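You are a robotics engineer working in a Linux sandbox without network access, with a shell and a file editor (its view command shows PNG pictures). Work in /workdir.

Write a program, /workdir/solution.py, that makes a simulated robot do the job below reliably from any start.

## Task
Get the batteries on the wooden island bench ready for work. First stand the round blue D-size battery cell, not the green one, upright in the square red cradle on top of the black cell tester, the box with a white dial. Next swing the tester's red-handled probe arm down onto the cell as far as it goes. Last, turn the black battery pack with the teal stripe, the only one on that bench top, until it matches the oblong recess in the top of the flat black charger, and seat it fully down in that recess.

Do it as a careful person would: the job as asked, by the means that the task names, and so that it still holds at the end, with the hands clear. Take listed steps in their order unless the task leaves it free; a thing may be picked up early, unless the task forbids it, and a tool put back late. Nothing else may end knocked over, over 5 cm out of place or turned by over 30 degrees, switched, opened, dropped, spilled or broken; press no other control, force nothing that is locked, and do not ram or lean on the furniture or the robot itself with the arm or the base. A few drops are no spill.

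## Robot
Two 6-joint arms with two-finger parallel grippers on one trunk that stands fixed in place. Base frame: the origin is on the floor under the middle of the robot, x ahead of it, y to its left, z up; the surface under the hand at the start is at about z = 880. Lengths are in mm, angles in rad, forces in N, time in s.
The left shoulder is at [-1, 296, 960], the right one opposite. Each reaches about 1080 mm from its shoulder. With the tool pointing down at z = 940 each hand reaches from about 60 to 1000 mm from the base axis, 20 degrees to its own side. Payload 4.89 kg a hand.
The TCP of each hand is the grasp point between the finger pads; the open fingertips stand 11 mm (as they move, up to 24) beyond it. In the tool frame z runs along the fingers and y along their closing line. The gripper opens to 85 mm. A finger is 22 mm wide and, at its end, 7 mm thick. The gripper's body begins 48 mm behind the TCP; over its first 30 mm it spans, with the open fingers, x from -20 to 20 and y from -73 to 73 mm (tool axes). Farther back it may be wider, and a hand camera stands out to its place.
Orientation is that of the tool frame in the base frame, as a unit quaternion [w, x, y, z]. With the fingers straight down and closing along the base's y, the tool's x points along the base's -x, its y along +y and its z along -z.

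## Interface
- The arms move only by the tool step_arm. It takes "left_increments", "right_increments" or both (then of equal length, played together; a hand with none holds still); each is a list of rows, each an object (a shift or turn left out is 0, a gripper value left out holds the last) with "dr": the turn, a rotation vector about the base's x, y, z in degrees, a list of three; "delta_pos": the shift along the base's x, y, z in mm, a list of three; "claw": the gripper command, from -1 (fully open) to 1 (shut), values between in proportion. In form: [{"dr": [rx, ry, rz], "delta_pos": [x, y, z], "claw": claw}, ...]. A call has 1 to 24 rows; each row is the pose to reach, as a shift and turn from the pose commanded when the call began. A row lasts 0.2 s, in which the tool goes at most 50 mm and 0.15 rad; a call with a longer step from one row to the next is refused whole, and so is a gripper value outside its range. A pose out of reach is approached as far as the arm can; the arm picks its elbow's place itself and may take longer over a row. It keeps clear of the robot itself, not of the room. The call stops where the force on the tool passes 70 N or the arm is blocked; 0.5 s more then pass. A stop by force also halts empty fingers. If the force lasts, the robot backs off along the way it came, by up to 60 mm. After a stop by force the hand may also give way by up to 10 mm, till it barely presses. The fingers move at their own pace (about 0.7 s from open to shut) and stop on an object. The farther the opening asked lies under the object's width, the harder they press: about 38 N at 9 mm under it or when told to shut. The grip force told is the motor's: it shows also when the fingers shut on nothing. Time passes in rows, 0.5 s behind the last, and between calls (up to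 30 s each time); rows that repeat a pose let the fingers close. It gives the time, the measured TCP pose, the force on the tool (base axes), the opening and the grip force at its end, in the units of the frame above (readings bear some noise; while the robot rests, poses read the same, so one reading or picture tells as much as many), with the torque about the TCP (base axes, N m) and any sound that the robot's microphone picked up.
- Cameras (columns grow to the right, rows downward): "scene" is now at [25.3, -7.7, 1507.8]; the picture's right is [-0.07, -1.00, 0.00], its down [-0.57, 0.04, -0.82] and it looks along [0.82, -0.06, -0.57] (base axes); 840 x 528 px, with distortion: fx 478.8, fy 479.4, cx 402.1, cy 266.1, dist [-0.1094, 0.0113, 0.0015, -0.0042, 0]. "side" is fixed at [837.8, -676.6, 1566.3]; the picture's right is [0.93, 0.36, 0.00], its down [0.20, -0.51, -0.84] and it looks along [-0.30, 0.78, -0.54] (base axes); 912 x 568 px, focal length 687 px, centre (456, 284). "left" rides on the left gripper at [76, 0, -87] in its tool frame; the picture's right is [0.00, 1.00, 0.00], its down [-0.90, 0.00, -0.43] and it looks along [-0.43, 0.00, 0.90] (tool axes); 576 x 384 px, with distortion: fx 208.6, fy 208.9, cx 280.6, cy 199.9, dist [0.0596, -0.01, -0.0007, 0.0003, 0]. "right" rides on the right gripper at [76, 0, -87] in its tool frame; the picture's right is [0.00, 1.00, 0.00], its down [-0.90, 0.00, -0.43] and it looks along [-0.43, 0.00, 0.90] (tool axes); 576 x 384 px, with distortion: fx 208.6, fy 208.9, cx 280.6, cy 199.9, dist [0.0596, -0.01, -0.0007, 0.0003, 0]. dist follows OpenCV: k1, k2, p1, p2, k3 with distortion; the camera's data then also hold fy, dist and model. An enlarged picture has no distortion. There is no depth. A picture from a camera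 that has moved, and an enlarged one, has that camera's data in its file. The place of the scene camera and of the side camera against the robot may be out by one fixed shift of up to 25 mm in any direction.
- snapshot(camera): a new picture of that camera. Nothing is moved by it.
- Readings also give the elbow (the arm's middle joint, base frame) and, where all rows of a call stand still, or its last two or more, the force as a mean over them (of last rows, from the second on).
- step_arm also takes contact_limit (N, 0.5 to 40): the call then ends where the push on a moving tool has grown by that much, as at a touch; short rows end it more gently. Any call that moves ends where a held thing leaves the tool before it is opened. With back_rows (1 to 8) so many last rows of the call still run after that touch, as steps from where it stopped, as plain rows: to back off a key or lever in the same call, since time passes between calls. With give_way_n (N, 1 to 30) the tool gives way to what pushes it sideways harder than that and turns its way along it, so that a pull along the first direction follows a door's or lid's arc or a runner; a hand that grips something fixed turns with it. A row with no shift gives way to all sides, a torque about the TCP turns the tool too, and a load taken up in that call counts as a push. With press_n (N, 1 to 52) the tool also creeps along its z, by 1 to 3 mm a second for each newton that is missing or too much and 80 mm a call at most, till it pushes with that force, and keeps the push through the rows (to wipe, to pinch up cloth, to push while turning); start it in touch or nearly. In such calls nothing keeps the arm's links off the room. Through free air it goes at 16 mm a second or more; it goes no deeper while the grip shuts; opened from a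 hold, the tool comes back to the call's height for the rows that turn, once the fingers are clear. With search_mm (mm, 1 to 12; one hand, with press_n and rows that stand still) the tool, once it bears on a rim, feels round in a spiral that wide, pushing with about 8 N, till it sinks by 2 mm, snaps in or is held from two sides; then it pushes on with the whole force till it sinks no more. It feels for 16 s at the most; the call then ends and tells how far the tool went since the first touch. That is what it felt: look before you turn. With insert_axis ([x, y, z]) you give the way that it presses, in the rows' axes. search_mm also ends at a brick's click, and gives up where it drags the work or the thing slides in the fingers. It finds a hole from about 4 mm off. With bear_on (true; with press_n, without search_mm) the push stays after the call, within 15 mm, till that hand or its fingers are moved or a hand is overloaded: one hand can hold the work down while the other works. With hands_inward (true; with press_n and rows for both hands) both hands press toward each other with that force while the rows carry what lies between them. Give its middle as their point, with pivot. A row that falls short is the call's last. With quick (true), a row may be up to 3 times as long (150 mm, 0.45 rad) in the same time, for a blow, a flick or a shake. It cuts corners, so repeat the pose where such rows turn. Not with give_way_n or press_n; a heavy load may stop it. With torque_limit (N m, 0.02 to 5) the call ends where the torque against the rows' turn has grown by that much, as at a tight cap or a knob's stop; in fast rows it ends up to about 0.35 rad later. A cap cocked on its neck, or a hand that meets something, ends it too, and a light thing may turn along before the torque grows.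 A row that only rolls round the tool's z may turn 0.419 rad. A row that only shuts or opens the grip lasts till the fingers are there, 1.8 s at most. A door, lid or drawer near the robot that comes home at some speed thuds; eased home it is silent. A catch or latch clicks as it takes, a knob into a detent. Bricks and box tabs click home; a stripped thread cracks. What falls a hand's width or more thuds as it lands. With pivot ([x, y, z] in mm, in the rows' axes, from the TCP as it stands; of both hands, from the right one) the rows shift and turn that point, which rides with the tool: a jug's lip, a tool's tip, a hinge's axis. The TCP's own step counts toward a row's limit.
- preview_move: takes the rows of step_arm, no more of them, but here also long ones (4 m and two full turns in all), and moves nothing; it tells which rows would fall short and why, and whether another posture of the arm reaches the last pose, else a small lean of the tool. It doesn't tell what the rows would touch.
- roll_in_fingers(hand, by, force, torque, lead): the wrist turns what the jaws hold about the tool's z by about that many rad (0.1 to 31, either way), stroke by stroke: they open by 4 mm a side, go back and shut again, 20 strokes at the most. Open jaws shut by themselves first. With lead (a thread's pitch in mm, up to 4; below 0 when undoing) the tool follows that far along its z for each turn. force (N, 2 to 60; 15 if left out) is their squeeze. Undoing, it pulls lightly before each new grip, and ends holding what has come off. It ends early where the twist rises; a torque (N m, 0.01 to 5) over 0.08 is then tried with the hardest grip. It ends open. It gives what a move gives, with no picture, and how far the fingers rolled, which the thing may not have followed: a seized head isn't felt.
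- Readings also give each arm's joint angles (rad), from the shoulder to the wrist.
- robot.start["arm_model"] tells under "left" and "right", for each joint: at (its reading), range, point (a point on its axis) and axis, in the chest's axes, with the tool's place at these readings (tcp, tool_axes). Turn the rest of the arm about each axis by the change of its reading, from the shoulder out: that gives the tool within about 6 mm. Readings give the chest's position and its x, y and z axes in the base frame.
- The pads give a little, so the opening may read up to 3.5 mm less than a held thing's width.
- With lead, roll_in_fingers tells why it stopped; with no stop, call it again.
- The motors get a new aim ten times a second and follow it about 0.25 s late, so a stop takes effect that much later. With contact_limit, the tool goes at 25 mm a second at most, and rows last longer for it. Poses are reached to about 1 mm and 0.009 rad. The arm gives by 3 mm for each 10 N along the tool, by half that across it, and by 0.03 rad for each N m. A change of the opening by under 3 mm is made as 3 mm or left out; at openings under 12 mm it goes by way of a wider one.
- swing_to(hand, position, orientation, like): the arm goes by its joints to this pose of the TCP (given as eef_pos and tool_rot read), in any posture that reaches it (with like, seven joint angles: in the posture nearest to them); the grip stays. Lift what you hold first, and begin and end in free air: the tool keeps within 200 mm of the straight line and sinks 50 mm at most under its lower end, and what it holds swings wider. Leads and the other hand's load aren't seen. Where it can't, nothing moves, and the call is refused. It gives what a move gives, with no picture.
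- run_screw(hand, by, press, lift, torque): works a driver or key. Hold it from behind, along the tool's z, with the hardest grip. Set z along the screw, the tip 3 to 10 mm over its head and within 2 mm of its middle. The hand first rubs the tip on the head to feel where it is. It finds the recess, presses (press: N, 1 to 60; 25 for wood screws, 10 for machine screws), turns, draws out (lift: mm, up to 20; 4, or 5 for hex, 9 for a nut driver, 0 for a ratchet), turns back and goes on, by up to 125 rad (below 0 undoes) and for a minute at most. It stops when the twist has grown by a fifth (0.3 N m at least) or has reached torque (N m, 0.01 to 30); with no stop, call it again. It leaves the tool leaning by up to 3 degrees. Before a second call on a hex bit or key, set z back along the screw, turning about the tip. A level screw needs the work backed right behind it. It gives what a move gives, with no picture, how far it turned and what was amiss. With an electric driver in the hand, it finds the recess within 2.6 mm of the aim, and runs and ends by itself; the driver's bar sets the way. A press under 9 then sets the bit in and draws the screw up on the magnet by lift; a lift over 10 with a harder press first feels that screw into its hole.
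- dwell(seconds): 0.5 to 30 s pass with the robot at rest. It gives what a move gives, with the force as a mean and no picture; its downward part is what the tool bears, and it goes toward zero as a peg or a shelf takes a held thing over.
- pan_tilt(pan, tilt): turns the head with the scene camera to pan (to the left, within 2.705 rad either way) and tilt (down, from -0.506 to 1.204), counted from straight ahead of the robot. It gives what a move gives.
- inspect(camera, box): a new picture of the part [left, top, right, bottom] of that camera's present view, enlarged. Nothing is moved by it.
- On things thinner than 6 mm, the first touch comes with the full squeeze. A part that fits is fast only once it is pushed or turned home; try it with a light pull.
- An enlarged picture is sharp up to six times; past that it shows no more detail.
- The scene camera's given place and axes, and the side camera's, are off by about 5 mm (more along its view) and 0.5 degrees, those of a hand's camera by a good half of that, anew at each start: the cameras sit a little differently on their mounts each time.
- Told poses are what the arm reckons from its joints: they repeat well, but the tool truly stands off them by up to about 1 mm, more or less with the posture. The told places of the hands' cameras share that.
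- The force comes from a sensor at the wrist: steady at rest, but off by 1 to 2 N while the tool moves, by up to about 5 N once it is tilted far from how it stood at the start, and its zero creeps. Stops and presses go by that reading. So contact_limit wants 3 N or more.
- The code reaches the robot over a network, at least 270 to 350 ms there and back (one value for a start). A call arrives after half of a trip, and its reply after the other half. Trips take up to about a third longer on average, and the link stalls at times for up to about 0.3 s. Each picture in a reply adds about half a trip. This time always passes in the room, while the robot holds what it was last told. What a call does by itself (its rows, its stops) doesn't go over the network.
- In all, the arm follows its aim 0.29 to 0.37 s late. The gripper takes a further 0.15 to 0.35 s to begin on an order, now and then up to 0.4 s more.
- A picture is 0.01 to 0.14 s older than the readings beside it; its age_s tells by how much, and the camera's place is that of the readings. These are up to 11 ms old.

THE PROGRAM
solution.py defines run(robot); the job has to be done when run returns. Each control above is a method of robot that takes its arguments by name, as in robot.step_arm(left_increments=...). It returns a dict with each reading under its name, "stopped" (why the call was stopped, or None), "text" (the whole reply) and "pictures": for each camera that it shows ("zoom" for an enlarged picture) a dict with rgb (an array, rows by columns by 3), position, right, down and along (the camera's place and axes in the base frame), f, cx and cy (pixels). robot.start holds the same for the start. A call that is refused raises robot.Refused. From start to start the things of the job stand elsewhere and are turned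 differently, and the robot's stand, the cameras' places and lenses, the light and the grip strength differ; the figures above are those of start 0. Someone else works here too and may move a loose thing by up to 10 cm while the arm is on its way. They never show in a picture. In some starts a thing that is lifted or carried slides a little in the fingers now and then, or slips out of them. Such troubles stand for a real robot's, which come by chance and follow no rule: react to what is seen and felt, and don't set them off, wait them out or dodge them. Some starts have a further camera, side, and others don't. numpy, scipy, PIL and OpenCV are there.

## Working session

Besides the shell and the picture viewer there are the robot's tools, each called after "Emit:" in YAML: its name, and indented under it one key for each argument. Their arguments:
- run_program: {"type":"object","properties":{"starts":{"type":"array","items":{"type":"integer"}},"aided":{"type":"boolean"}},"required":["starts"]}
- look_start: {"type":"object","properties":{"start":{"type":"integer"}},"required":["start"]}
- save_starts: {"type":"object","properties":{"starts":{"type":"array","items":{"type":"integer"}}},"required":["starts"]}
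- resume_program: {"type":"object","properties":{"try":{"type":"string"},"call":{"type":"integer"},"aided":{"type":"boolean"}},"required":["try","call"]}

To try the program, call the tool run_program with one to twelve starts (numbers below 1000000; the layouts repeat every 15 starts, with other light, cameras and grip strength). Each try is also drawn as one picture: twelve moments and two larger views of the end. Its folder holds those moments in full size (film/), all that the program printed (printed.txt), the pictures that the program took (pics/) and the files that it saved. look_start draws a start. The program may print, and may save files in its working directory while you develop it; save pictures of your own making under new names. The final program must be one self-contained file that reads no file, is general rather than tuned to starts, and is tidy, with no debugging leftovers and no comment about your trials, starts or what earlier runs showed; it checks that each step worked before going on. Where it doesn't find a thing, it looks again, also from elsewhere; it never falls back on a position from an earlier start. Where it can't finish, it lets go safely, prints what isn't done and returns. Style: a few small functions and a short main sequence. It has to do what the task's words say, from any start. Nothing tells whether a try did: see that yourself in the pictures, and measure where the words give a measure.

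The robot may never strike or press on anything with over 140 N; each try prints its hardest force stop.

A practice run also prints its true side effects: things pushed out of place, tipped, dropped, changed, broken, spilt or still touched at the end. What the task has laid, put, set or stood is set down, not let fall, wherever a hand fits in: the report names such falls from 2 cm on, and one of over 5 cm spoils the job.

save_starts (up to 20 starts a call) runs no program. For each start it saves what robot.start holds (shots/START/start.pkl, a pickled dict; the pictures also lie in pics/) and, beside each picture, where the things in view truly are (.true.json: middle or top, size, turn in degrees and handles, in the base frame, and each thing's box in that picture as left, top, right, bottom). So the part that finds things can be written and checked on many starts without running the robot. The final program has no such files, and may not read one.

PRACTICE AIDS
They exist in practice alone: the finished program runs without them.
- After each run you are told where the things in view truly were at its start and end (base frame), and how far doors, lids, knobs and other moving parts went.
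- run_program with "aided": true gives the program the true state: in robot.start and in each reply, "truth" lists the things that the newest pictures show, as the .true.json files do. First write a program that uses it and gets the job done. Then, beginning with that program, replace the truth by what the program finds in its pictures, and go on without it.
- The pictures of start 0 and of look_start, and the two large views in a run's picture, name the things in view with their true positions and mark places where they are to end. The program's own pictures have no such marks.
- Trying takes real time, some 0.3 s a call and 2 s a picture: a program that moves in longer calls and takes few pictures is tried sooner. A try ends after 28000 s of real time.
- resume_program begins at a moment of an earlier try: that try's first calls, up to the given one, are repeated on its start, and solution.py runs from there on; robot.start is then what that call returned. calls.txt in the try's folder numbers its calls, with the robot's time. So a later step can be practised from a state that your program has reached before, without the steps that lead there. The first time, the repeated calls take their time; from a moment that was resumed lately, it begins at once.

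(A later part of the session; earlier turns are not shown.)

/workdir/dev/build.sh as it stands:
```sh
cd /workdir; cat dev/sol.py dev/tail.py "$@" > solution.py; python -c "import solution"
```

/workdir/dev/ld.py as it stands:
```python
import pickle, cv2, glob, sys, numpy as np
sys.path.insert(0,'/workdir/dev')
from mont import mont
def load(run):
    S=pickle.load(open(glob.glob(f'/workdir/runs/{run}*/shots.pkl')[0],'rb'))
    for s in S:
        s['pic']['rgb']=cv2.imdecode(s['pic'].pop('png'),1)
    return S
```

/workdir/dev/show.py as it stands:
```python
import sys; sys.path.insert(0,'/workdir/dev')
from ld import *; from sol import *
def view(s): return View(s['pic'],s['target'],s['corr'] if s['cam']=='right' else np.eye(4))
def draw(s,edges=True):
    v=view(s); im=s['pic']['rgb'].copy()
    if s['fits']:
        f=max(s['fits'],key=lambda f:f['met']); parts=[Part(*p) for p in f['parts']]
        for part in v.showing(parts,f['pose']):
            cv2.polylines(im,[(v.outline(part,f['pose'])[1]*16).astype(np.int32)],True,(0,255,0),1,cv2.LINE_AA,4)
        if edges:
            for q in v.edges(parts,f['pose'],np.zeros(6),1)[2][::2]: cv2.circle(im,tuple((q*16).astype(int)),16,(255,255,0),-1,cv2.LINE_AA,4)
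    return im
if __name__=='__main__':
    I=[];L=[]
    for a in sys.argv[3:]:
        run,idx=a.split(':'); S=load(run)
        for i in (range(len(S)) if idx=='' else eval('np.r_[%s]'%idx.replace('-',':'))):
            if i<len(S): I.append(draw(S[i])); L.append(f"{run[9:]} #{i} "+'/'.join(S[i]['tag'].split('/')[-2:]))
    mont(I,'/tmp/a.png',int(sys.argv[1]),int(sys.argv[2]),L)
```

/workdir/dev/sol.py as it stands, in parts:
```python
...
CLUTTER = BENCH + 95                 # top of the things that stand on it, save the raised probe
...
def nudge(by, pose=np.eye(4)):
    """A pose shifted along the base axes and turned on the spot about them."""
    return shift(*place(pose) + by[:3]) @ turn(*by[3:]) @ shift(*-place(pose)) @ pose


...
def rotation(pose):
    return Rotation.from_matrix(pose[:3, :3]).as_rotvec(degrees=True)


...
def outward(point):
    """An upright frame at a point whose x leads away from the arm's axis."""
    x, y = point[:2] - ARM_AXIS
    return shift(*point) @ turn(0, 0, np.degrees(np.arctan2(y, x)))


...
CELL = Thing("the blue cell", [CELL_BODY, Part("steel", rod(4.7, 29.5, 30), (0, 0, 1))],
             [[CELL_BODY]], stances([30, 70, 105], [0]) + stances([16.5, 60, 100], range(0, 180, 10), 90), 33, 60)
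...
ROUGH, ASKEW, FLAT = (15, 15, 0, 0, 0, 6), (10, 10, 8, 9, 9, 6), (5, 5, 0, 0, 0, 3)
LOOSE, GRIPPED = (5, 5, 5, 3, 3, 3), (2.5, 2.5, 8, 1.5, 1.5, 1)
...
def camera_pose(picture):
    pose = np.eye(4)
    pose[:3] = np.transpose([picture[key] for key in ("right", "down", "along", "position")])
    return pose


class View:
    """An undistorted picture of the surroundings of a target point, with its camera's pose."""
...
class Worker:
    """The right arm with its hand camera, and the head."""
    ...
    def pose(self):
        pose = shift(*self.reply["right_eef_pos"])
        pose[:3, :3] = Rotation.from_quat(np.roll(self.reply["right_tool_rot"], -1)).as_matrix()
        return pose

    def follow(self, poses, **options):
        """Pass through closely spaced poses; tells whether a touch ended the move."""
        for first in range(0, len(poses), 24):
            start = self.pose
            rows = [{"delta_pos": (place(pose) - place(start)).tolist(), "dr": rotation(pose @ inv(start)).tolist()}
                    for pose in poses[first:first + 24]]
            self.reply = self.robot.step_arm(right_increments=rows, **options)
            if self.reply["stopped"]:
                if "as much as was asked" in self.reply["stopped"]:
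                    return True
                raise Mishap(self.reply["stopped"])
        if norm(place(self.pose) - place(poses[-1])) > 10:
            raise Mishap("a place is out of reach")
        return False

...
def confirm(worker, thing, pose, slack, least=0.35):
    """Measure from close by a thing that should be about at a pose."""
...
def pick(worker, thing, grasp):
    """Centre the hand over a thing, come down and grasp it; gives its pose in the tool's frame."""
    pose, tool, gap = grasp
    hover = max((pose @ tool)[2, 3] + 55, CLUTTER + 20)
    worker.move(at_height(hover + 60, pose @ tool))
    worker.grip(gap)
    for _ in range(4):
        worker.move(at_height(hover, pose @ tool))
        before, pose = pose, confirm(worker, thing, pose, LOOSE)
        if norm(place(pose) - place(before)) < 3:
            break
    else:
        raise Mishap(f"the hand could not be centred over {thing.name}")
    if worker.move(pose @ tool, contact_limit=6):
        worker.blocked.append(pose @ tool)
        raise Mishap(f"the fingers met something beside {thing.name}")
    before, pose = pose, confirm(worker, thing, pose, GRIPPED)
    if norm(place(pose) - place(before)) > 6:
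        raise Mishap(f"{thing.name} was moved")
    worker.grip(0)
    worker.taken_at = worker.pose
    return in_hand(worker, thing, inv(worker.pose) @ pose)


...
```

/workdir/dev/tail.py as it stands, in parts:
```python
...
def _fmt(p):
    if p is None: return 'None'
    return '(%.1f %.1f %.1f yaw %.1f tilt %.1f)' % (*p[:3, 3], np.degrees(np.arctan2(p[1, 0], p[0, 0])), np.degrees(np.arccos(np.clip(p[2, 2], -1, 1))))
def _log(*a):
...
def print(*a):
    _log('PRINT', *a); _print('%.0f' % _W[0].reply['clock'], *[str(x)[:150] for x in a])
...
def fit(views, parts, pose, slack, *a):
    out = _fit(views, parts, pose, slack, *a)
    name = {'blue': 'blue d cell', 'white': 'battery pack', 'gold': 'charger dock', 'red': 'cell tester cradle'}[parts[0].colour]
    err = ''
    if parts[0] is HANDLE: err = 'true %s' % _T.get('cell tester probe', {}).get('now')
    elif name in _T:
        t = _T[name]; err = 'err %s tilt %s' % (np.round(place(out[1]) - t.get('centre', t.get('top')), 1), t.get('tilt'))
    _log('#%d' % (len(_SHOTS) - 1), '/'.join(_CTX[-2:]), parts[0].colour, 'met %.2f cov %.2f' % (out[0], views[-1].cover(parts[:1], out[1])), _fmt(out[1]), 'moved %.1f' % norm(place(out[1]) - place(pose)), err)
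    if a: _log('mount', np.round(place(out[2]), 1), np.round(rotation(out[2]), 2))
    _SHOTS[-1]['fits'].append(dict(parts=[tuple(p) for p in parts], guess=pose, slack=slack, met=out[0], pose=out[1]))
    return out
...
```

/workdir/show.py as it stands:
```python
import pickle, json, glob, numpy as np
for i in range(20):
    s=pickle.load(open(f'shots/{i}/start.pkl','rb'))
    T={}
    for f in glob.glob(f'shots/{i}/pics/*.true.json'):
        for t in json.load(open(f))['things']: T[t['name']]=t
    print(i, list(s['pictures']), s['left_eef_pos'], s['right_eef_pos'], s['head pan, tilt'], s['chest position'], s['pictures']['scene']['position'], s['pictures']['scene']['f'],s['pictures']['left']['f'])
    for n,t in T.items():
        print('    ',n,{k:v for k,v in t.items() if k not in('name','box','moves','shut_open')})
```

```bash
cd /workdir && cat > dev/replay.py <<'E'
"""Replay an unaided try offline from its pictures: python dev/replay.py RUN [module]"""
import sys, glob, json, importlib, cv2, numpy as np
sys.path.insert(0, '/workdir/dev')
S = importlib.import_module(sys.argv[2] if len(sys.argv) > 2 else 'sol')
from scipy.spatial.transform import Rotation
from numpy.linalg import inv, norm
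run = f'/workdir/runs/{sys.argv[1]}'
def load(f):
    j = json.load(open(f[:-4] + '.json')); j['rgb'] = cv2.imread(f)[..., ::-1].copy(); j['n'] = f.split('/')[-1][:3]; return j
files = sorted(glob.glob(run + '/pics/*_zoom.png'))
lens = load(run + '/pics/000_right.png')
c, s = np.cos(np.radians(25.54)), np.sin(np.radians(25.54))
MOUNT = np.array([[0, -c, -s, 76], [1, 0, 0, 0], [0, -s, c, -87], [0, 0, 0, 1.]])
class Done(Exception): pass
class R:
    Refused = KeyError
    def __init__(r):
        r.pose = S.camera_pose(lens) @ inv(MOUNT); r.gap = 85; r.i = 0
        r.start = dict(r.reply(), pictures={'right': lens})
    def reply(r):
        return dict(right_eef_pos=r.pose[:3, 3].copy(), right_tool_rot=np.roll(Rotation.from_matrix(r.pose[:3, :3]).as_quat(), 1),
                    right_finger_gap=max(r.gap, 33), right_finger_force=38 if r.gap < 5 else 0, stopped=None, left_eef_pos=(380, 300, 1300))
    def step_arm(r, right_increments=None, **k):
        if right_increments:
            row = right_increments[-1]
            if 'claw' in row: r.gap = (1 - row['claw']) * 42.5
            else: r.pose = S.nudge(np.array(row['delta_pos'] + row['dr']), r.pose)
        return r.reply()
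    def pan_tilt(r, **k): return r.reply()
    def inspect(r, camera, box):
        if r.i >= len(files): raise Done
        p = load(files[r.i]); r.i += 1; r.n = p['n']
        if camera == 'right':
            r.pose = S.camera_pose(p) @ inv(MOUNT); W[0].reply = r.reply()
        return dict(pictures={'zoom': p})
W = [None]
_init = S.Worker.__init__
def init(s, r): W[0] = s; _init(s, r)
S.Worker.__init__ = init
_in = S.in_hand
def in_hand(worker, thing, held):
    worker.robot.pose = S.camera_pose(load(files[robot.i])) @ inv(MOUNT); worker.reply = robot.reply()
    return _in(worker, thing, held)
S.in_hand = in_hand
_fit = S.fit
def fit(views, parts, pose, slack, *a):
    out = _fit(views, parts, pose, slack, *a); p = out[1]
    held = inv(W[0].pose) @ p
    print(robot.n, parts[0].colour, 'met %.2f' % out[0], np.round(p[:3, 3], 1), 'axis', np.round(np.degrees(p[:2, 2]), 1), 'moved %.1f' % norm(p[:3, 3] - pose[:3, 3]),
          'held %s' % np.round(held[:3, 3], 1) if robot.gap < 5 else '', 'tcp', np.round(W[0].pose[:3, 3], 1))
    if a: print('mount', np.round(out[2][:3, 3], 1), np.round(S.rotation(out[2]), 2))
    return out
S.fit = fit
_seated = S.seated
def seated(pose, seat):
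    out = _seated(pose, seat); print('   seated', out, np.round((inv(seat) @ pose)[:3, 3], 1), 'tilt %.1f' % np.degrees(np.arccos(min(1, pose[:3, 2] @ seat[:3, 2])))); return out
S.seated = seated
robot = R()
if __name__ == '__main__':
    try: S.run(robot)
    except Done: print('out of pictures')
E
python dev/replay.py 024_start5009 | head -70
```

```text
007 gold met 1.00 [677.5 106.2 920. ] axis [0. 0.] moved 0.3  tcp [ 504.6  -29.5 1180. ]
007 gold met 0.40 [768.4 -11.2 920. ] axis [0. 0.] moved 16.9  tcp [ 504.6  -29.5 1180. ]
007 gold met 0.29 [ 959.1 -204.6  920. ] axis [0. 0.] moved 8.5  tcp [ 504.6  -29.5 1180. ]
007 gold met 0.19 [ 964.  -121.4  920. ] axis [0. 0.] moved 12.2  tcp [ 504.6  -29.5 1180. ]
007 gold met 0.32 [669.8 -60.1 920. ] axis [0. 0.] moved 7.4  tcp [ 504.6  -29.5 1180. ]
007 gold met 0.41 [667.7 115.4 920. ] axis [0. 0.] moved 16.3  tcp [ 504.6  -29.5 1180. ]
017 gold met 0.95 [675.9 110.8 920. ] axis [0. 0.] moved 4.8  tcp [ 647.5   82.2 1024.1]
mount [ 4.  -0.7 -0.2] [-0.21 -0.11  0.03]
021 red met 0.99 [823.6 -25.6 955. ] axis [0. 0.] moved 0.6  tcp [ 657.9 -161.9 1180.4]
021 red met 0.99 [823.4 -25.7 955. ] axis [0. 0.] moved 17.6  tcp [ 657.9 -161.9 1180.4]
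024 red met 0.97 [823.1 -24.9 955. ] axis [0. 0.] moved 0.9  tcp [ 794.2  -53.3 1064.5]
029 blue met 0.44 [ 811.6 -186.7  896.5] axis [57.   5.3] moved 5.3  tcp [ 823.4 -183.5 1180. ]
029 blue met 0.84 [ 797.5 -186.8  910. ] axis [0. 0.] moved 4.2  tcp [ 823.4 -183.5 1180. ]
029 blue met 0.22 [ 780.  -186.4  940. ] axis [57.3  0.1] moved 2.7  tcp [ 823.4 -183.5 1180. ]
029 blue met 0.14 [ 757.5 -188.8  950. ] axis [0. 0.] moved 7.6  tcp [ 823.4 -183.5 1180. ]
029 blue met 0.16 [ 727.8 -194.6  980. ] axis [57.   6.2] moved 14.8  tcp [ 823.4 -183.5 1180. ]
029 blue met 0.41 [ 809.5 -186.8  896.5] axis [-57.1  -4.7] moved 11.7  tcp [ 823.4 -183.5 1180. ]
029 blue met 0.84 [ 797.5 -186.8  910. ] axis [0. 0.] moved 3.5  tcp [ 823.4 -183.5 1180. ]
029 blue met 0.25 [ 865.2 -363.5  910. ] axis [0. 0.] moved 5.1  tcp [ 823.4 -183.5 1180. ]
034 blue met 0.75 [ 798.4 -185.   908.6] axis [-0.4 -0.9] moved 2.4  tcp [ 796.1 -187.3  994.8]
037 blue met 0.00 [ 798.4 -185.   908.6] axis [-0.4 -0.9] moved 0.0  tcp [ 796.4 -185.6  922.4]
Starting over: the blue cell is not where it should be
046 blue met 0.45 [ 762.  -136.8  896.5] axis [42.9 38. ] moved 9.1  tcp [ 797.1 -127.7 1180.5]
046 blue met 0.87 [ 749.9 -147.4  910. ] axis [0. 0.] moved 9.4  tcp [ 797.1 -127.7 1180.5]
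046 blue met 0.25 [ 742.2 -153.5  940. ] axis [36.6 44.1] moved 6.5  tcp [ 797.1 -127.7 1180.5]
046 blue met 0.16 [ 734.7 -161.9  950. ] axis [0. 0.] moved 8.3  tcp [ 797.1 -127.7 1180.5]
046 blue met 0.22 [ 871.  -357.   896.5] axis [ 4.6 57.1] moved 12.2  tcp [ 797.1 -127.7 1180.5]
046 blue met 0.00 [ 777.5 -204.9  910. ] axis [0. 0.] moved 0.0  tcp [ 797.1 -127.7 1180.5]
046 blue met 0.87 [ 749.8 -147.4  910. ] axis [0. 0.] moved 1.3  tcp [ 797.1 -127.7 1180.5]
046 blue met 0.13 [ 743.2 -145.7  950. ] axis [0. 0.] moved 1.8  tcp [ 797.1 -127.7 1180.5]
051 blue met 0.80 [ 751.5 -146.2  907.9] axis [-1.2 -0.9] moved 2.9  tcp [ 748.9 -147.4  995.2]
053 blue met 0.82 [ 752.3 -145.7  907.7] axis [-1.5 -1.2] moved 1.0  tcp [ 750.4 -147.3  994.9]
055 blue met 0.83 [ 756.8 -143.1  904.5] axis [-4.6 -3.2] moved 4.7 held [36.5 -2.4 82.4] tcp [ 752.5 -144.3  994.5]
058 blue met 0.06 [ 759.8 -142.6  818.8] axis [-6.3 -3.4] moved 10.0 held [42.  -2.1 90.8] tcp [ 754.1 -144.3  918.7]
Starting over: the blue cell is not where it should be
063 blue met 0.31 [ 749.4 -146.7  910. ] axis [0. 0.] moved 10.7  tcp [ 754.  -144.6 1035.2]
063 blue met 0.09 [ 799.5 -120.6  896.5] axis [42.7 38.2] moved 1.8  tcp [ 754.  -144.6 1035.2]
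063 blue met 0.28 [ 749.2 -146.8  910. ] axis [0. 0.] moved 27.2  tcp [ 754.  -144.6 1035.2]
063 blue met 0.13 [831.  -97.6 985. ] axis [0. 0.] moved 15.7  tcp [ 754.  -144.6 1035.2]
063 blue met 0.16 [ 844.6 -106.2  980. ] axis [-7.  56.9] moved 10.9  tcp [ 754.  -144.6 1035.2]
063 blue met 0.27 [ 749.2 -147.   910.1] axis [-0.4 -0.9] moved 11.0  tcp [ 754.  -144.6 1035.2]
063 blue met 0.18 [ 804.2 -113.6  891.2] axis [48.6 30.3] moved 10.5  tcp [ 754.  -144.6 1035.2]
063 blue met 0.17 [ 727.6 -160.   915.4] axis [3.8 1.3] moved 6.1  tcp [ 754.  -144.6 1035.2]
063 blue met 0.13 [833.4 -96.1 983.3] axis [ 0.5 -0.5] moved 15.2  tcp [ 754.  -144.6 1035.2]
063 blue met 0.16 [ 846.9 -105.   979.3] axis [-4.4 57.1] moved 8.3  tcp [ 754.  -144.6 1035.2]
068 blue met 0.14 [837.5  -6.1 985. ] axis [0. 0.] moved 14.8  tcp [ 822.1  -26.  1035.6]
068 blue met 0.18 [858.7   6.  980. ] axis [-18.8  54.1] moved 2.6  tcp [ 822.1  -26.  1035.6]
068 blue met 0.00 [ 756.8 -143.1  904.5] axis [-4.6 -3.2] moved 0.0  tcp [ 822.1  -26.  1035.6]
068 blue met 0.21 [893.8  65.3 985. ] axis [0. 0.] moved 27.5  tcp [ 822.1  -26.  1035.6]
068 blue met 0.20 [892.   39.7 980. ] axis [-26.5  50.8] moved 11.2  tcp [ 822.1  -26.  1035.6]
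068 blue met 0.15 [844.2 -10.  992.4] axis [ 10.7 -15.2] moved 13.2  tcp [ 822.1  -26.  1035.6]
068 blue met 0.20 [856.4   5.1 982.2] axis [-18.4  54.2] moved 5.5  tcp [ 822.1  -26.  1035.6]
068 blue met 0.00 [ 756.8 -143.1  904.5] axis [-4.6 -3.2] moved 0.0  tcp [ 822.1  -26.  1035.6]
068 blue met 0.08 [890.4  40.7 991.3] axis [-3.2 -0.7] moved 6.9  tcp [ 822.1  -26.  1035.6]
068 blue met 0.19 [894.   42.1 976.4] axis [-23.2  52.2] moved 8.9  tcp [ 822.1  -26.  1035.6]Traceback (most recent call last):
  File "/workdir/dev/replay.py", line 60, in <module>
    try: S.run(robot)
         ~~~~~^^^^^^^
  File "/workdir/dev/sol.py", line 717, in run
    cradle = transfer(worker, CELL, CRADLE)
  File "/workdir/dev/sol.py", line 647, in transfer
    pose, views = locate(worker, thing)
                  ~~~~~~^^^^^^^^^^^^^^^
  File "/workdir/dev/sol.py", line 435, in locate
    pose = recognise(views, thing.parts, rough, slack, 0.58)
  File "/workdir/dev/sol.py", line 306, in recognise
    fits = [fit(views, parts, guess, slack)[:2] for guess in guesses]
            ~~~^^^^^^^^^^^^^^^^^^^^^^^^^^^^
  File "/workdir/dev/replay.py", line 47, in fit
    out = _fit(views, parts, pose, slack, *a); p = out[1]
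  File "/workdir/dev/sol.py", line 298, in fit
    edges = [view.edges(parts, posed(view, change), np.multiply(search, slack), within) for view in views]
             ~~~~~~~~~~^^^^^^^^^^^^^^^^^^^^^^^^^^^^^^^^^^^^^^^^^^^^^^^^^^^^^^^^^^^^^^^^
  File "/workdir/dev/sol.py", line 238, in edges
    offsets = (NUDGES * slack @ slopes).clip(steps[0], steps[-1])
                                             ~~~~~^^^
IndexError: index 0 is out of bounds for axis 0 with size 0
```

```bash
cd /workdir && python - <<'E'
import pickle, numpy as np, sys
sys.path.insert(0,'dev'); import sol as S
np.set_printoptions(suppress=True, precision=4)
for r in ('025_start5009','020_start114','020_start110'):
    try: sh=pickle.load(open(f'runs/{r}/shots.pkl','rb'))
    except Exception as e: print(r,e); continue
    ms=[np.linalg.inv(s['pose'])@S.camera_pose(s['pic']) for s in sh if s['cam']=='right']
    print(r, np.mean(ms,axis=0)[:3])
E
```

```text
025_start5009 [[ -0.0011  -0.9025  -0.4307  77.0025]
 [  1.      -0.0005  -0.0017   0.5499]
 [  0.0013  -0.4307   0.9025 -87.4979]]
020_start114 [[  0.0009  -0.9035  -0.4287  77.0122]
 [  1.       0.001   -0.       0.8675]
 [  0.0005  -0.4287   0.9035 -87.5708]]
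020_start110 [Errno 2] No such file or directory: 'runs/020_start110/shots.pkl'
```

```bash
cd /workdir && python - <<'E'
import re
s=open('dev/replay.py').read()
s=s.replace("MOUNT = np.array([[0, -c, -s, 76], [1, 0, 0, 0], [0, -s, c, -87], [0, 0, 0, 1.]])",
"MOUNT = np.array([[-0.0011,-0.9025,-0.4307,77.0025],[1,-0.0005,-0.0017,0.5499],[0.0013,-0.4307,0.9025,-87.4979],[0,0,0,1.]])")
open('dev/replay.py','w').write(s)
E
python dev/replay.py 024_start5009 2>&1 | awk '$1>="046" || /seated/' | grep -v "met 0.[0-4]. .*1180" | head -40
```

```text
mount [ 4.  -0.7 -0.2] [-0.21 -0.11  0.03]
Starting over: the blue cell is not where it should be
046 blue met 0.87 [ 749.9 -147.4  910. ] axis [0. 0.] moved 9.4  tcp [ 798.2 -127.9 1180.3]
046 blue met 0.87 [ 749.8 -147.4  910. ] axis [0. 0.] moved 1.3  tcp [ 798.2 -127.9 1180.3]
051 blue met 0.80 [ 751.5 -146.2  907.9] axis [-1.2 -0.9] moved 2.9  tcp [ 750.1 -147.2  995.2]
053 blue met 0.81 [ 752.2 -145.8  907.8] axis [-1.5 -1.1] moved 0.8  tcp [ 751.6 -147.1  994.9]
055 blue met 0.83 [ 756.7 -143.1  904.5] axis [-4.5 -3.1] moved 4.7 held [37.6 -2.1 81.9] tcp [ 753.7 -144.1  994.6]
058 blue met 0.06 [ 759.8 -142.7  818.8] axis [-6.2 -3.4] moved 10.0 held [43.1 -1.8 90.3] tcp [ 755.2 -144.2  918.7]
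Starting over: the blue cell is not where it should be
063 blue met 0.31 [ 749.4 -146.6  910. ] axis [0. 0.] moved 10.7  tcp [ 755.2 -144.5 1035.3]
063 blue met 0.10 [ 799.6 -120.6  896.5] axis [42.6 38.3] moved 1.6  tcp [ 755.2 -144.5 1035.3]
063 blue met 0.29 [ 749.2 -146.8  910. ] axis [0. 0.] moved 26.2  tcp [ 755.2 -144.5 1035.3]
063 blue met 0.13 [831.  -97.6 985. ] axis [0. 0.] moved 15.7  tcp [ 755.2 -144.5 1035.3]
063 blue met 0.16 [ 844.6 -106.2  980. ] axis [-7.  56.9] moved 10.9  tcp [ 755.2 -144.5 1035.3]
063 blue met 0.27 [ 749.2 -146.9  910.1] axis [-0.3 -0.9] moved 11.0  tcp [ 755.2 -144.5 1035.3]
063 blue met 0.16 [ 803.9 -113.8  890.6] axis [48.8 30.1] moved 10.6  tcp [ 755.2 -144.5 1035.3]
063 blue met 0.17 [ 727.4 -160.2  915.4] axis [3.8 1.1] moved 5.7  tcp [ 755.2 -144.5 1035.3]
063 blue met 0.13 [833.4 -96.1 983.3] axis [ 0.5 -0.5] moved 15.2  tcp [ 755.2 -144.5 1035.3]
063 blue met 0.16 [ 846.9 -105.   979.3] axis [-4.4 57.1] moved 8.3  tcp [ 755.2 -144.5 1035.3]
068 blue met 0.14 [837.5  -6.1 985. ] axis [0. 0.] moved 14.9  tcp [ 823.2  -25.4 1035.6]
068 blue met 0.18 [858.7   5.9 980. ] axis [-19.5  53.9] moved 2.6  tcp [ 823.2  -25.4 1035.6]
068 blue met 0.00 [ 756.7 -143.1  904.5] axis [-4.5 -3.1] moved 0.0  tcp [ 823.2  -25.4 1035.6]
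068 blue met 0.21 [893.8  65.3 985. ] axis [0. 0.] moved 27.5  tcp [ 823.2  -25.4 1035.6]
068 blue met 0.20 [892.   39.7 980. ] axis [-26.5  50.8] moved 11.2  tcp [ 823.2  -25.4 1035.6]
068 blue met 0.15 [844.2  -9.9 992.4] axis [ 10.6 -15. ] moved 13.2  tcp [ 823.2  -25.4 1035.6]
068 blue met 0.20 [857.3   5.3 981.3] axis [-20.3  53.3] moved 4.3  tcp [ 823.2  -25.4 1035.6]
068 blue met 0.00 [ 756.7 -143.1  904.5] axis [-4.5 -3.1] moved 0.0  tcp [ 823.2  -25.4 1035.6]
068 blue met 0.08 [890.4  40.7 991.3] axis [-3.2 -0.7] moved 6.9  tcp [ 823.2  -25.4 1035.6]
068 blue met 0.19 [894.   42.1 976.4] axis [-23.2  52.2] moved 8.9  tcp [ 823.2  -25.4 1035.6]
Traceback (most recent call last):
  File "/workdir/dev/replay.py", line 60, in <module>
    try: S.run(robot)
         ~~~~~^^^^^^^
  File "/workdir/dev/sol.py", line 717, in run
    cradle = transfer(worker, CELL, CRADLE)
  File "/workdir/dev/sol.py", line 647, in transfer
    pose, views = locate(worker, thing)
                  ~~~~~~^^^^^^^^^^^^^^^
  File "/workdir/dev/sol.py", line 435, in locate
    pose = recognise(views, thing.parts, rough, slack, 0.58)
```

```bash
cd /workdir && ls runs/*/shots.pkl | wc -l && ls runs/*/shots.pkl | cut -d/ -f2 | tr '\n' ' '; cat > /tmp/h.py <<'E'
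import pickle, glob, sys, numpy as np, cv2
sys.path.insert(0,'/workdir/dev'); import sol as S
np.set_printoptions(suppress=True, precision=1, linewidth=200)
res={}
for f in sorted(glob.glob('/workdir/runs/*/shots.pkl')):
    if f.split('/')[-2][:3] < '016': continue
    sh=pickle.load(open(f,'rb'))
    for i,s in enumerate(sh):
        if 'pick' not in s['tag'].split('/')[-1] or not s['fits']: continue
        ft=s['fits'][0]
        if tuple(ft['slack'])!=S.LOOSE: continue
        thing=S.CELL if 'cell' in s['tag'].split('/')[-1] else S.PACK
        t=s['T'].get('blue d cell' if thing is S.CELL else 'battery pack')
        if t is None or np.linalg.norm(ft['guess'][:3,3]-t['centre'])>12: continue
        pic=dict(s['pic']); pic['rgb']=cv2.imdecode(pic['png'],1)
        v=S.View(pic,s['target'],s['corr'])
        g=ft['guess']
        kind=(thing.name,'level' if g[2,2]>0.99999 else 'lying' if abs(g[2,2])<1e-4 else 'other')
        row=[]
        for slack in (S.LOOSE,S.FLAT):
            met,p,_=S.fit([v],thing.parts,g,slack)
            out=S.outward(p[:3,3])[:3,:3]
            row+= [met,*(out.T@(p[:3,3]-t['centre'])),np.degrees(np.arccos(np.clip(p[2,2],-1,1)))-(t.get('tilt') or 0)]
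        res.setdefault(kind,[]).append(row+[t.get('tilt') or 0])
np.set_printoptions(precision=2)
for k,r in res.items():
    r=np.array(r); print(k,len(r)); print(' mean',r.mean(0)); print(' sd  ',r.std(0)); print(' max ',abs(r).max(0)); print(' min met',r[:,0].min(),r[:,5].min())
E
python /tmp/h.py
```

```text
92
003_start0 004_start11 004_start2 004_start4 004_start6 004_start8 004_start9 005_start20 005_start21 005_start22 005_start23 005_start24 005_start25 005_start26 005_start27 005_start28 005_start29 005_start30 005_start31 006_start45 006_start46 006_start47 006_start48 008_start46 009_start46 010_start46 011_start46 012_start47 012_start60 012_start63 012_start64 012_start65 012_start66 012_start67 012_start68 012_start69 012_start70 012_start71 012_start72 013_start61 013_start70 013_start73 013_start74 013_start83 013_start84 013_start85 013_start86 014_start61 014_start65 015_start61 015_start65 016_start61 016_start63 016_start64 016_start65 017_start60 017_start63 017_start66 017_start67 018_start60 018_start68 018_start69 018_start71 019_start100 019_start101 019_start102 019_start103 019_start104 019_start105 019_start106 019_start107 019_start108 019_start109 019_start110 019_start111 020_start112 020_start113 020_start114 020_start115 020_start116 020_start117 020_start118 020_start119 020_start128 020_start129 020_start143 020_start144 021_start103 021_start114 021_start117 021_start144 025_start5009 ('the blue cell', 'level') 52
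 mean [ 0.82  0.47  0.28 -0.2   1.02  0.79 -0.05  0.08  0.04  0.01  0.  ]
 sd   [0.07 1.53 1.11 1.12 1.2  0.08 1.03 1.01 0.22 0.03 0.  ]
 max  [0.95 6.16 2.65 3.8  8.   0.94 3.04 1.99 1.36 0.17 0.  ]
 min met 0.6903553299492385 0.6649484536082474
('the blue cell', 'lying') 20
 mean [ 0.88  0.07  0.13  0.34  1.28  0.87  0.31  0.2  -0.38  1.25 88.75]
 sd   [0.1  1.18 1.31 1.02 4.71 0.1  1.13 1.42 0.54 5.45 5.45]
 max  [ 1.    2.19  2.3   2.34 21.74  1.    2.21  2.7   2.   25.   90.  ]
 min met 0.6923076923076923 0.6906077348066298
('the blue cell', 'other') 25
 mean [ 0.85  0.44  0.29 -0.3   2.16  0.81  0.59  0.43 -0.57  2.03 21.44]
 sd   [ 0.08  2.9   1.43  1.47  3.41  0.11  3.3   1.56  1.62  3.71 35.51]
 max  [ 1.    6.14  2.7   3.08 12.21  1.    8.89  3.2   3.8  13.19 90.  ]
 min met 0.7216494845360825 0.5567010309278351
('the battery pack', 'level') 80
 mean [ 0.92 -0.83 -0.47 -0.01  0.48  0.88 -0.5  -0.45 -0.64 -0.74  0.75]
 sd   [0.02 1.18 0.91 1.11 1.21 0.09 1.22 1.07 1.84 2.29 2.29]
 max  [ 0.94  4.38  2.36  2.77  5.26  0.94  3.4   5.14  6.   11.   11.  ]
 min met 0.7701863354037267 0.598705501618123
('the battery pack', 'other') 54
 mean [ 0.91 -1.55 -0.47  0.22 -0.74  0.89 -0.88 -0.43 -1.28 -0.84  7.63]
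 sd   [ 0.02  1.9   0.93  1.57  3.11  0.08  1.85  1.03  1.91  3.69 10.33]
 max  [ 0.94  9.69  2.2   3.56 14.88  0.96  8.49  2.91  4.25 16.88 33.  ]
 min met 0.859504132231405 0.3442622950819672
```

```bash
cd /workdir && cat > /tmp/h2.py <<'E'
import pickle, glob, sys, numpy as np, cv2
sys.path.insert(0,'/workdir/dev'); import sol as S
np.set_printoptions(suppress=True, precision=1, linewidth=200)
for f in sorted(glob.glob('/workdir/runs/*/shots.pkl')):
    r=f.split('/')[-2]
    if r[:3] < '019': continue
    sh=pickle.load(open(f,'rb')); out=[]
    for i,s in enumerate(sh):
        last=s['tag'].split('/')[-1]
        if 'cell' not in last or not s['fits'] or not last.startswith(('pick','carry','set_down')): continue
        ft=s['fits'][-1]; t=s['T'].get('blue d cell'); p=ft['pose']
        e=p[:3,3]-t['centre']
        out.append('%s:%.1f/%.0f/%+.0f'%(last[0],np.degrees(np.arccos(np.clip(p[2,2],-1,1))),t.get('tilt') or 0,e[2]))
    print(r[-8:],' '.join(out[:16]))
E
python /tmp/h2.py
```

```text
start100 p:0.4/0/+0 p:0.7/0/-0 p:0.7/0/-0 p:90.0/90/-0 p:89.3/90/-1 p:88.8/90/-0 c:88.9/90/-0 c:90.1/89/-0 p:89.9/90/-0 p:89.7/90/-0 p:89.5/90/+1 c:89.5/90/+1 c:89.9/90/+1 s:89.6/90/+0 p:90.3/90/-0 p:90.6/90/-0
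start101 p:0.2/0/+1 p:0.3/0/+1 p:0.2/0/+1 c:0.4/0/+1 c:0.3/0/+1 c:0.0/0/+1 s:0.2/0/+1
start102 p:0.0/0/+0 p:0.9/0/-1 p:0.9/0/-1 p:1.0/0/-1 c:1.1/0/-1 c:0.2/1/-1 c:0.3/1/-1 s:0.8/0/-1
start103 p:0.0/0/+0 p:0.7/0/-0 p:0.9/0/-1 p:0.8/0/-1 c:0.7/0/-1 c:0.1/1/-1 c:0.4/1/-0 s:0.5/0/-0
start104 p:1.6/0/-1 p:0.8/0/+1 p:0.6/0/+1 c:0.4/0/+1 c:0.6/0/+1 c:0.2/0/+1 s:0.4/0/+0
start105 p:0.3/0/+1 p:0.4/0/+1 p:0.3/0/+1 c:0.5/0/+1 c:0.2/0/+1 c:0.2/0/+2 s:0.3/0/+1
start106 p:0.3/0/+0 p:0.2/0/+1 p:0.3/0/+1 c:0.3/0/+1 c:0.6/1/+1 c:0.5/1/+1 s:0.4/0/+1
start107 p:0.3/0/+0 p:0.2/0/+1 p:0.6/0/+1 c:0.6/0/+1 c:0.2/1/+2 c:0.2/1/+1 s:0.2/1/+1
start108 p:0.4/0/+6 p:0.2/0/+1 p:0.1/0/+1 p:0.3/0/+1 c:0.4/0/+1 c:0.2/1/+1 c:0.2/1/+1 s:0.2/0/+1
start109 p:0.5/0/+1 p:0.6/0/+2 p:1.0/0/+2 c:0.9/0/+2 c:0.3/1/+2 c:0.2/1/+2 s:0.8/0/+2
start110 p:0.0/0/+0 p:0.4/0/-0 p:0.4/0/+0 p:0.7/0/+1 c:0.7/0/+0 c:0.6/0/+1 c:0.2/1/+1 s:0.4/0/+0
start111 p:0.4/0/-0 p:0.2/0/+0 p:0.3/0/-0 p:0.4/0/-0 p:0.4/0/-0 p:0.3/0/-0 p:0.3/0/-0 c:0.5/0/-0 c:0.1/0/-0 c:0.1/0/+0 s:0.3/0/-0
start112 p:0.0/0/+0 p:1.0/0/-1 p:0.6/0/-1 p:0.5/0/-1 c:0.6/0/-1 c:0.1/0/-1 c:0.1/0/-1 s:0.2/0/-1
start113 p:0.6/0/+0 p:0.6/0/+0 p:0.7/0/+1 c:0.7/0/+1 c:0.3/1/+0 c:0.4/1/+1 s:0.3/1/+0
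start114 p:0.1/0/-0 p:0.3/0/-3 p:0.3/0/-3 p:0.5/0/-3 p:0.7/0/-3 c:0.6/0/-2 c:0.3/0/-1 c:0.2/1/-1 s:0.5/1/-3
start115 p:0.0/0/+0 p:0.2/0/+0 p:0.4/0/+0 p:0.4/0/+0 c:0.5/0/+0 c:0.3/1/-0 c:0.4/1/-0 s:0.4/0/+0
start116 p:0.0/0/+0 p:0.3/0/+2 p:0.2/0/+2 p:0.3/0/+2 c:0.5/0/+2 c:0.0/0/+2 c:0.1/0/+2 s:0.3/0/+2
start117 p:0.0/0/+0 p:0.9/0/-1 p:0.7/0/-1 p:0.7/0/-1 c:0.8/0/-1 c:0.2/1/-1 c:0.3/1/-2 s:0.6/1/-1
start118 p:0.4/0/+1 p:0.5/0/+0 p:0.6/0/+0 p:0.3/0/+1 p:0.5/0/+0 p:0.5/0/+0 c:0.7/0/+1 c:0.1/0/+1 c:0.3/1/+1 s:0.5/0/+1
start119 p:8.0/0/-4 p:12.2/0/-2 p:11.8/0/-1 p:11.1/1/-1 c:10.5/1/-1 c:0.8/11/-1 c:0.9/10/+0 s:0.1/9/+2
start128 p:0.3/0/-0 p:0.4/0/+0 p:0.8/0/+1 c:0.7/0/+0 c:0.4/1/+0 c:0.3/1/+1 s:0.8/0/+0
start129 p:0.0/0/+0 p:0.2/0/-1 p:0.3/0/-0 p:0.6/0/-0 p:0.2/0/-1 p:0.1/0/-0 p:0.4/0/+0 p:0.2/0/-1 p:0.3/0/-0 p:0.6/0/-0 c:0.5/0/+0 c:0.3/0/-0 c:0.1/1/-0 s:1.5/2/-1 p:2.6/0/-2 p:3.5/0/-2
start143 p:0.5/0/+1 p:0.3/0/+1 p:0.4/0/+2 c:0.4/0/+2 c:0.3/0/+2 c:0.2/0/+2 s:0.7/0/+1
start144 p:0.8/0/-0 p:0.8/0/-1 p:0.5/0/-1 c:0.5/0/-1 c:0.2/0/-1 c:0.2/1/-0 s:0.5/0/-1 p:1.4/0/-1 p:1.1/0/-1 p:1.0/0/-1 c:0.6/0/-0 c:0.6/0/-1 s:0.7/0/-1 p:1.8/0/-1 p:1.3/0/-1 p:1.0/0/-1
start103 p:0.3/0/-0 p:0.5/0/-0 p:0.6/0/-0 c:0.7/0/-0 c:0.3/1/+0 c:0.3/1/-0 s:0.3/0/+0 c:0.2/0/+0 s:0.3/0/+0 c:0.3/0/+0 s:0.4/1/-0
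start114 p:0.6/0/-1 p:0.5/0/-1 p:0.5/0/-1 c:0.7/0/+0 c:0.3/1/-0 c:0.4/1/-1 s:2.2/5/-1 c:3.4/5/-0 s:1.1/0/-1
start117 p:0.7/0/-1 p:0.7/0/-1 p:0.9/0/-0 c:1.0/0/-1 c:0.1/1/-0 c:0.4/1/-1 s:0.3/1/-1 c:0.1/1/-1 s:0.4/1/-1
start144 p:0.7/0/-0 p:0.8/0/-0 p:0.6/0/-0 c:0.5/0/-0 c:0.3/0/-0 c:0.2/0/-0 s:1.7/3/-1 c:2.5/3/-1 s:0.4/0/-1 c:0.6/0/-0 s:0.8/0/-1
tart5009 p:1.2/0/-1 p:1.0/0/-0 p:1.0/0/-0 c:0.5/0/-1 c:0.2/1/-1 c:0.5/1/+0 s:0.6/0/-0
```

```bash
cd /workdir && grep -n "pick:cell\|carry:cell\|set_down:cell" runs/020_start119/log.txt | cut -c1-190; python dev/show.py 3 420 020_start119:10-15
```

```text
22:  49.4   #10 transfer:cell/pick:cell blue met 0.95 cov 0.87 (803.1 -181.6 906.2 yaw 44.4 tilt 8.0) moved 8.3 err [ 5.1  4.4 -3.8] tilt 0
23:  51.4   #11 transfer:cell/pick:cell blue met 0.87 cov 0.88 (802.4 -182.5 907.9 yaw 44.2 tilt 12.2) moved 2.0 err [ 4.4  3.5 -2.1] tilt 0
25:  56.0   #12 transfer:cell/pick:cell blue met 0.57 cov 0.65 (801.1 -184.0 908.8 yaw 44.2 tilt 11.8) moved 2.2 err [ 3.1  2.  -1.2] tilt 0
26:  58.9   #13 transfer:cell/pick:cell blue met 0.44 cov 0.52 (797.7 -188.1 909.4 yaw 44.1 tilt 11.1) moved 5.4 err [-1.3 -2.1 -0.6] tilt 1
27:  61.4   #14 transfer:cell/carry:cell blue met 0.55 cov 0.62 (797.4 -189.6 1025.5 yaw 44.1 tilt 10.5) moved 1.3 err [-0.6 -3.6 -0.5] tilt 1
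28:  64.1   #15 transfer:cell/carry:cell blue met 0.42 cov 0.65 (761.1 -87.1 1023.5 yaw 45.0 tilt 0.8) moved 1.4 err [-0.9 -2.1 -1.5] tilt 11
29:  66.6   #16 transfer:cell/carry:cell blue met 0.58 cov 0.64 (823.1 -26.0 1026.2 yaw 45.0 tilt 0.9) moved 0.7 err [-0.9 -3.   0.2] tilt 10
31:  70.8   #17 transfer:cell/set_down:cell blue met 0.37 cov 0.66 (826.8 -21.9 989.1 yaw 45.0 tilt 0.1) moved 5.5 err [1.8 1.1 2.1] tilt 9
```

View /tmp/a.png

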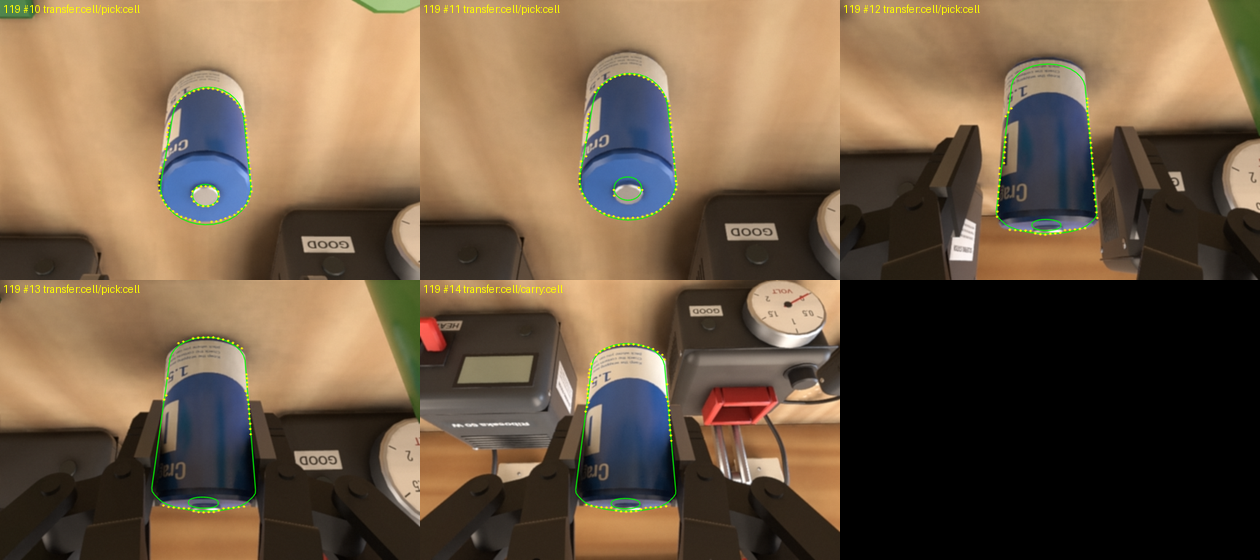

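```bash
cd /workdir && python - <<'E'
s=open('dev/sol.py').read()
a='''    hover = max((pose @ tool)[2, 3] + 55, CLUTTER + 20)
'''
b='''    hover = max((pose @ tool)[2, 3] + 55, CLUTTER + 20)
    slack = FLAT if thing is CELL and pose[2, 2] > 0.9999 else LOOSE     # its label makes a level cell look tilted
'''
assert a in s; s=s.replace(a,b)
a='before, pose = pose, confirm(worker, thing, pose, LOOSE)'
assert s.count(a)==1; s=s.replace(a,'before, pose = pose, confirm(worker, thing, pose, slack)')
open('dev/sol.py','w').write(s)
E
awk 'length>120' dev/sol.py; diff dev/sol.py dev/sol_v3.py; sh dev/build.sh
```

```text
523d522
<     slack = FLAT if thing is CELL and pose[2, 2] > 0.9999 else LOOSE     # its label makes a level cell look tilted
528c527
<         before, pose = pose, confirm(worker, thing, pose, slack)
---
>         before, pose = pose, confirm(worker, thing, pose, LOOSE)
```

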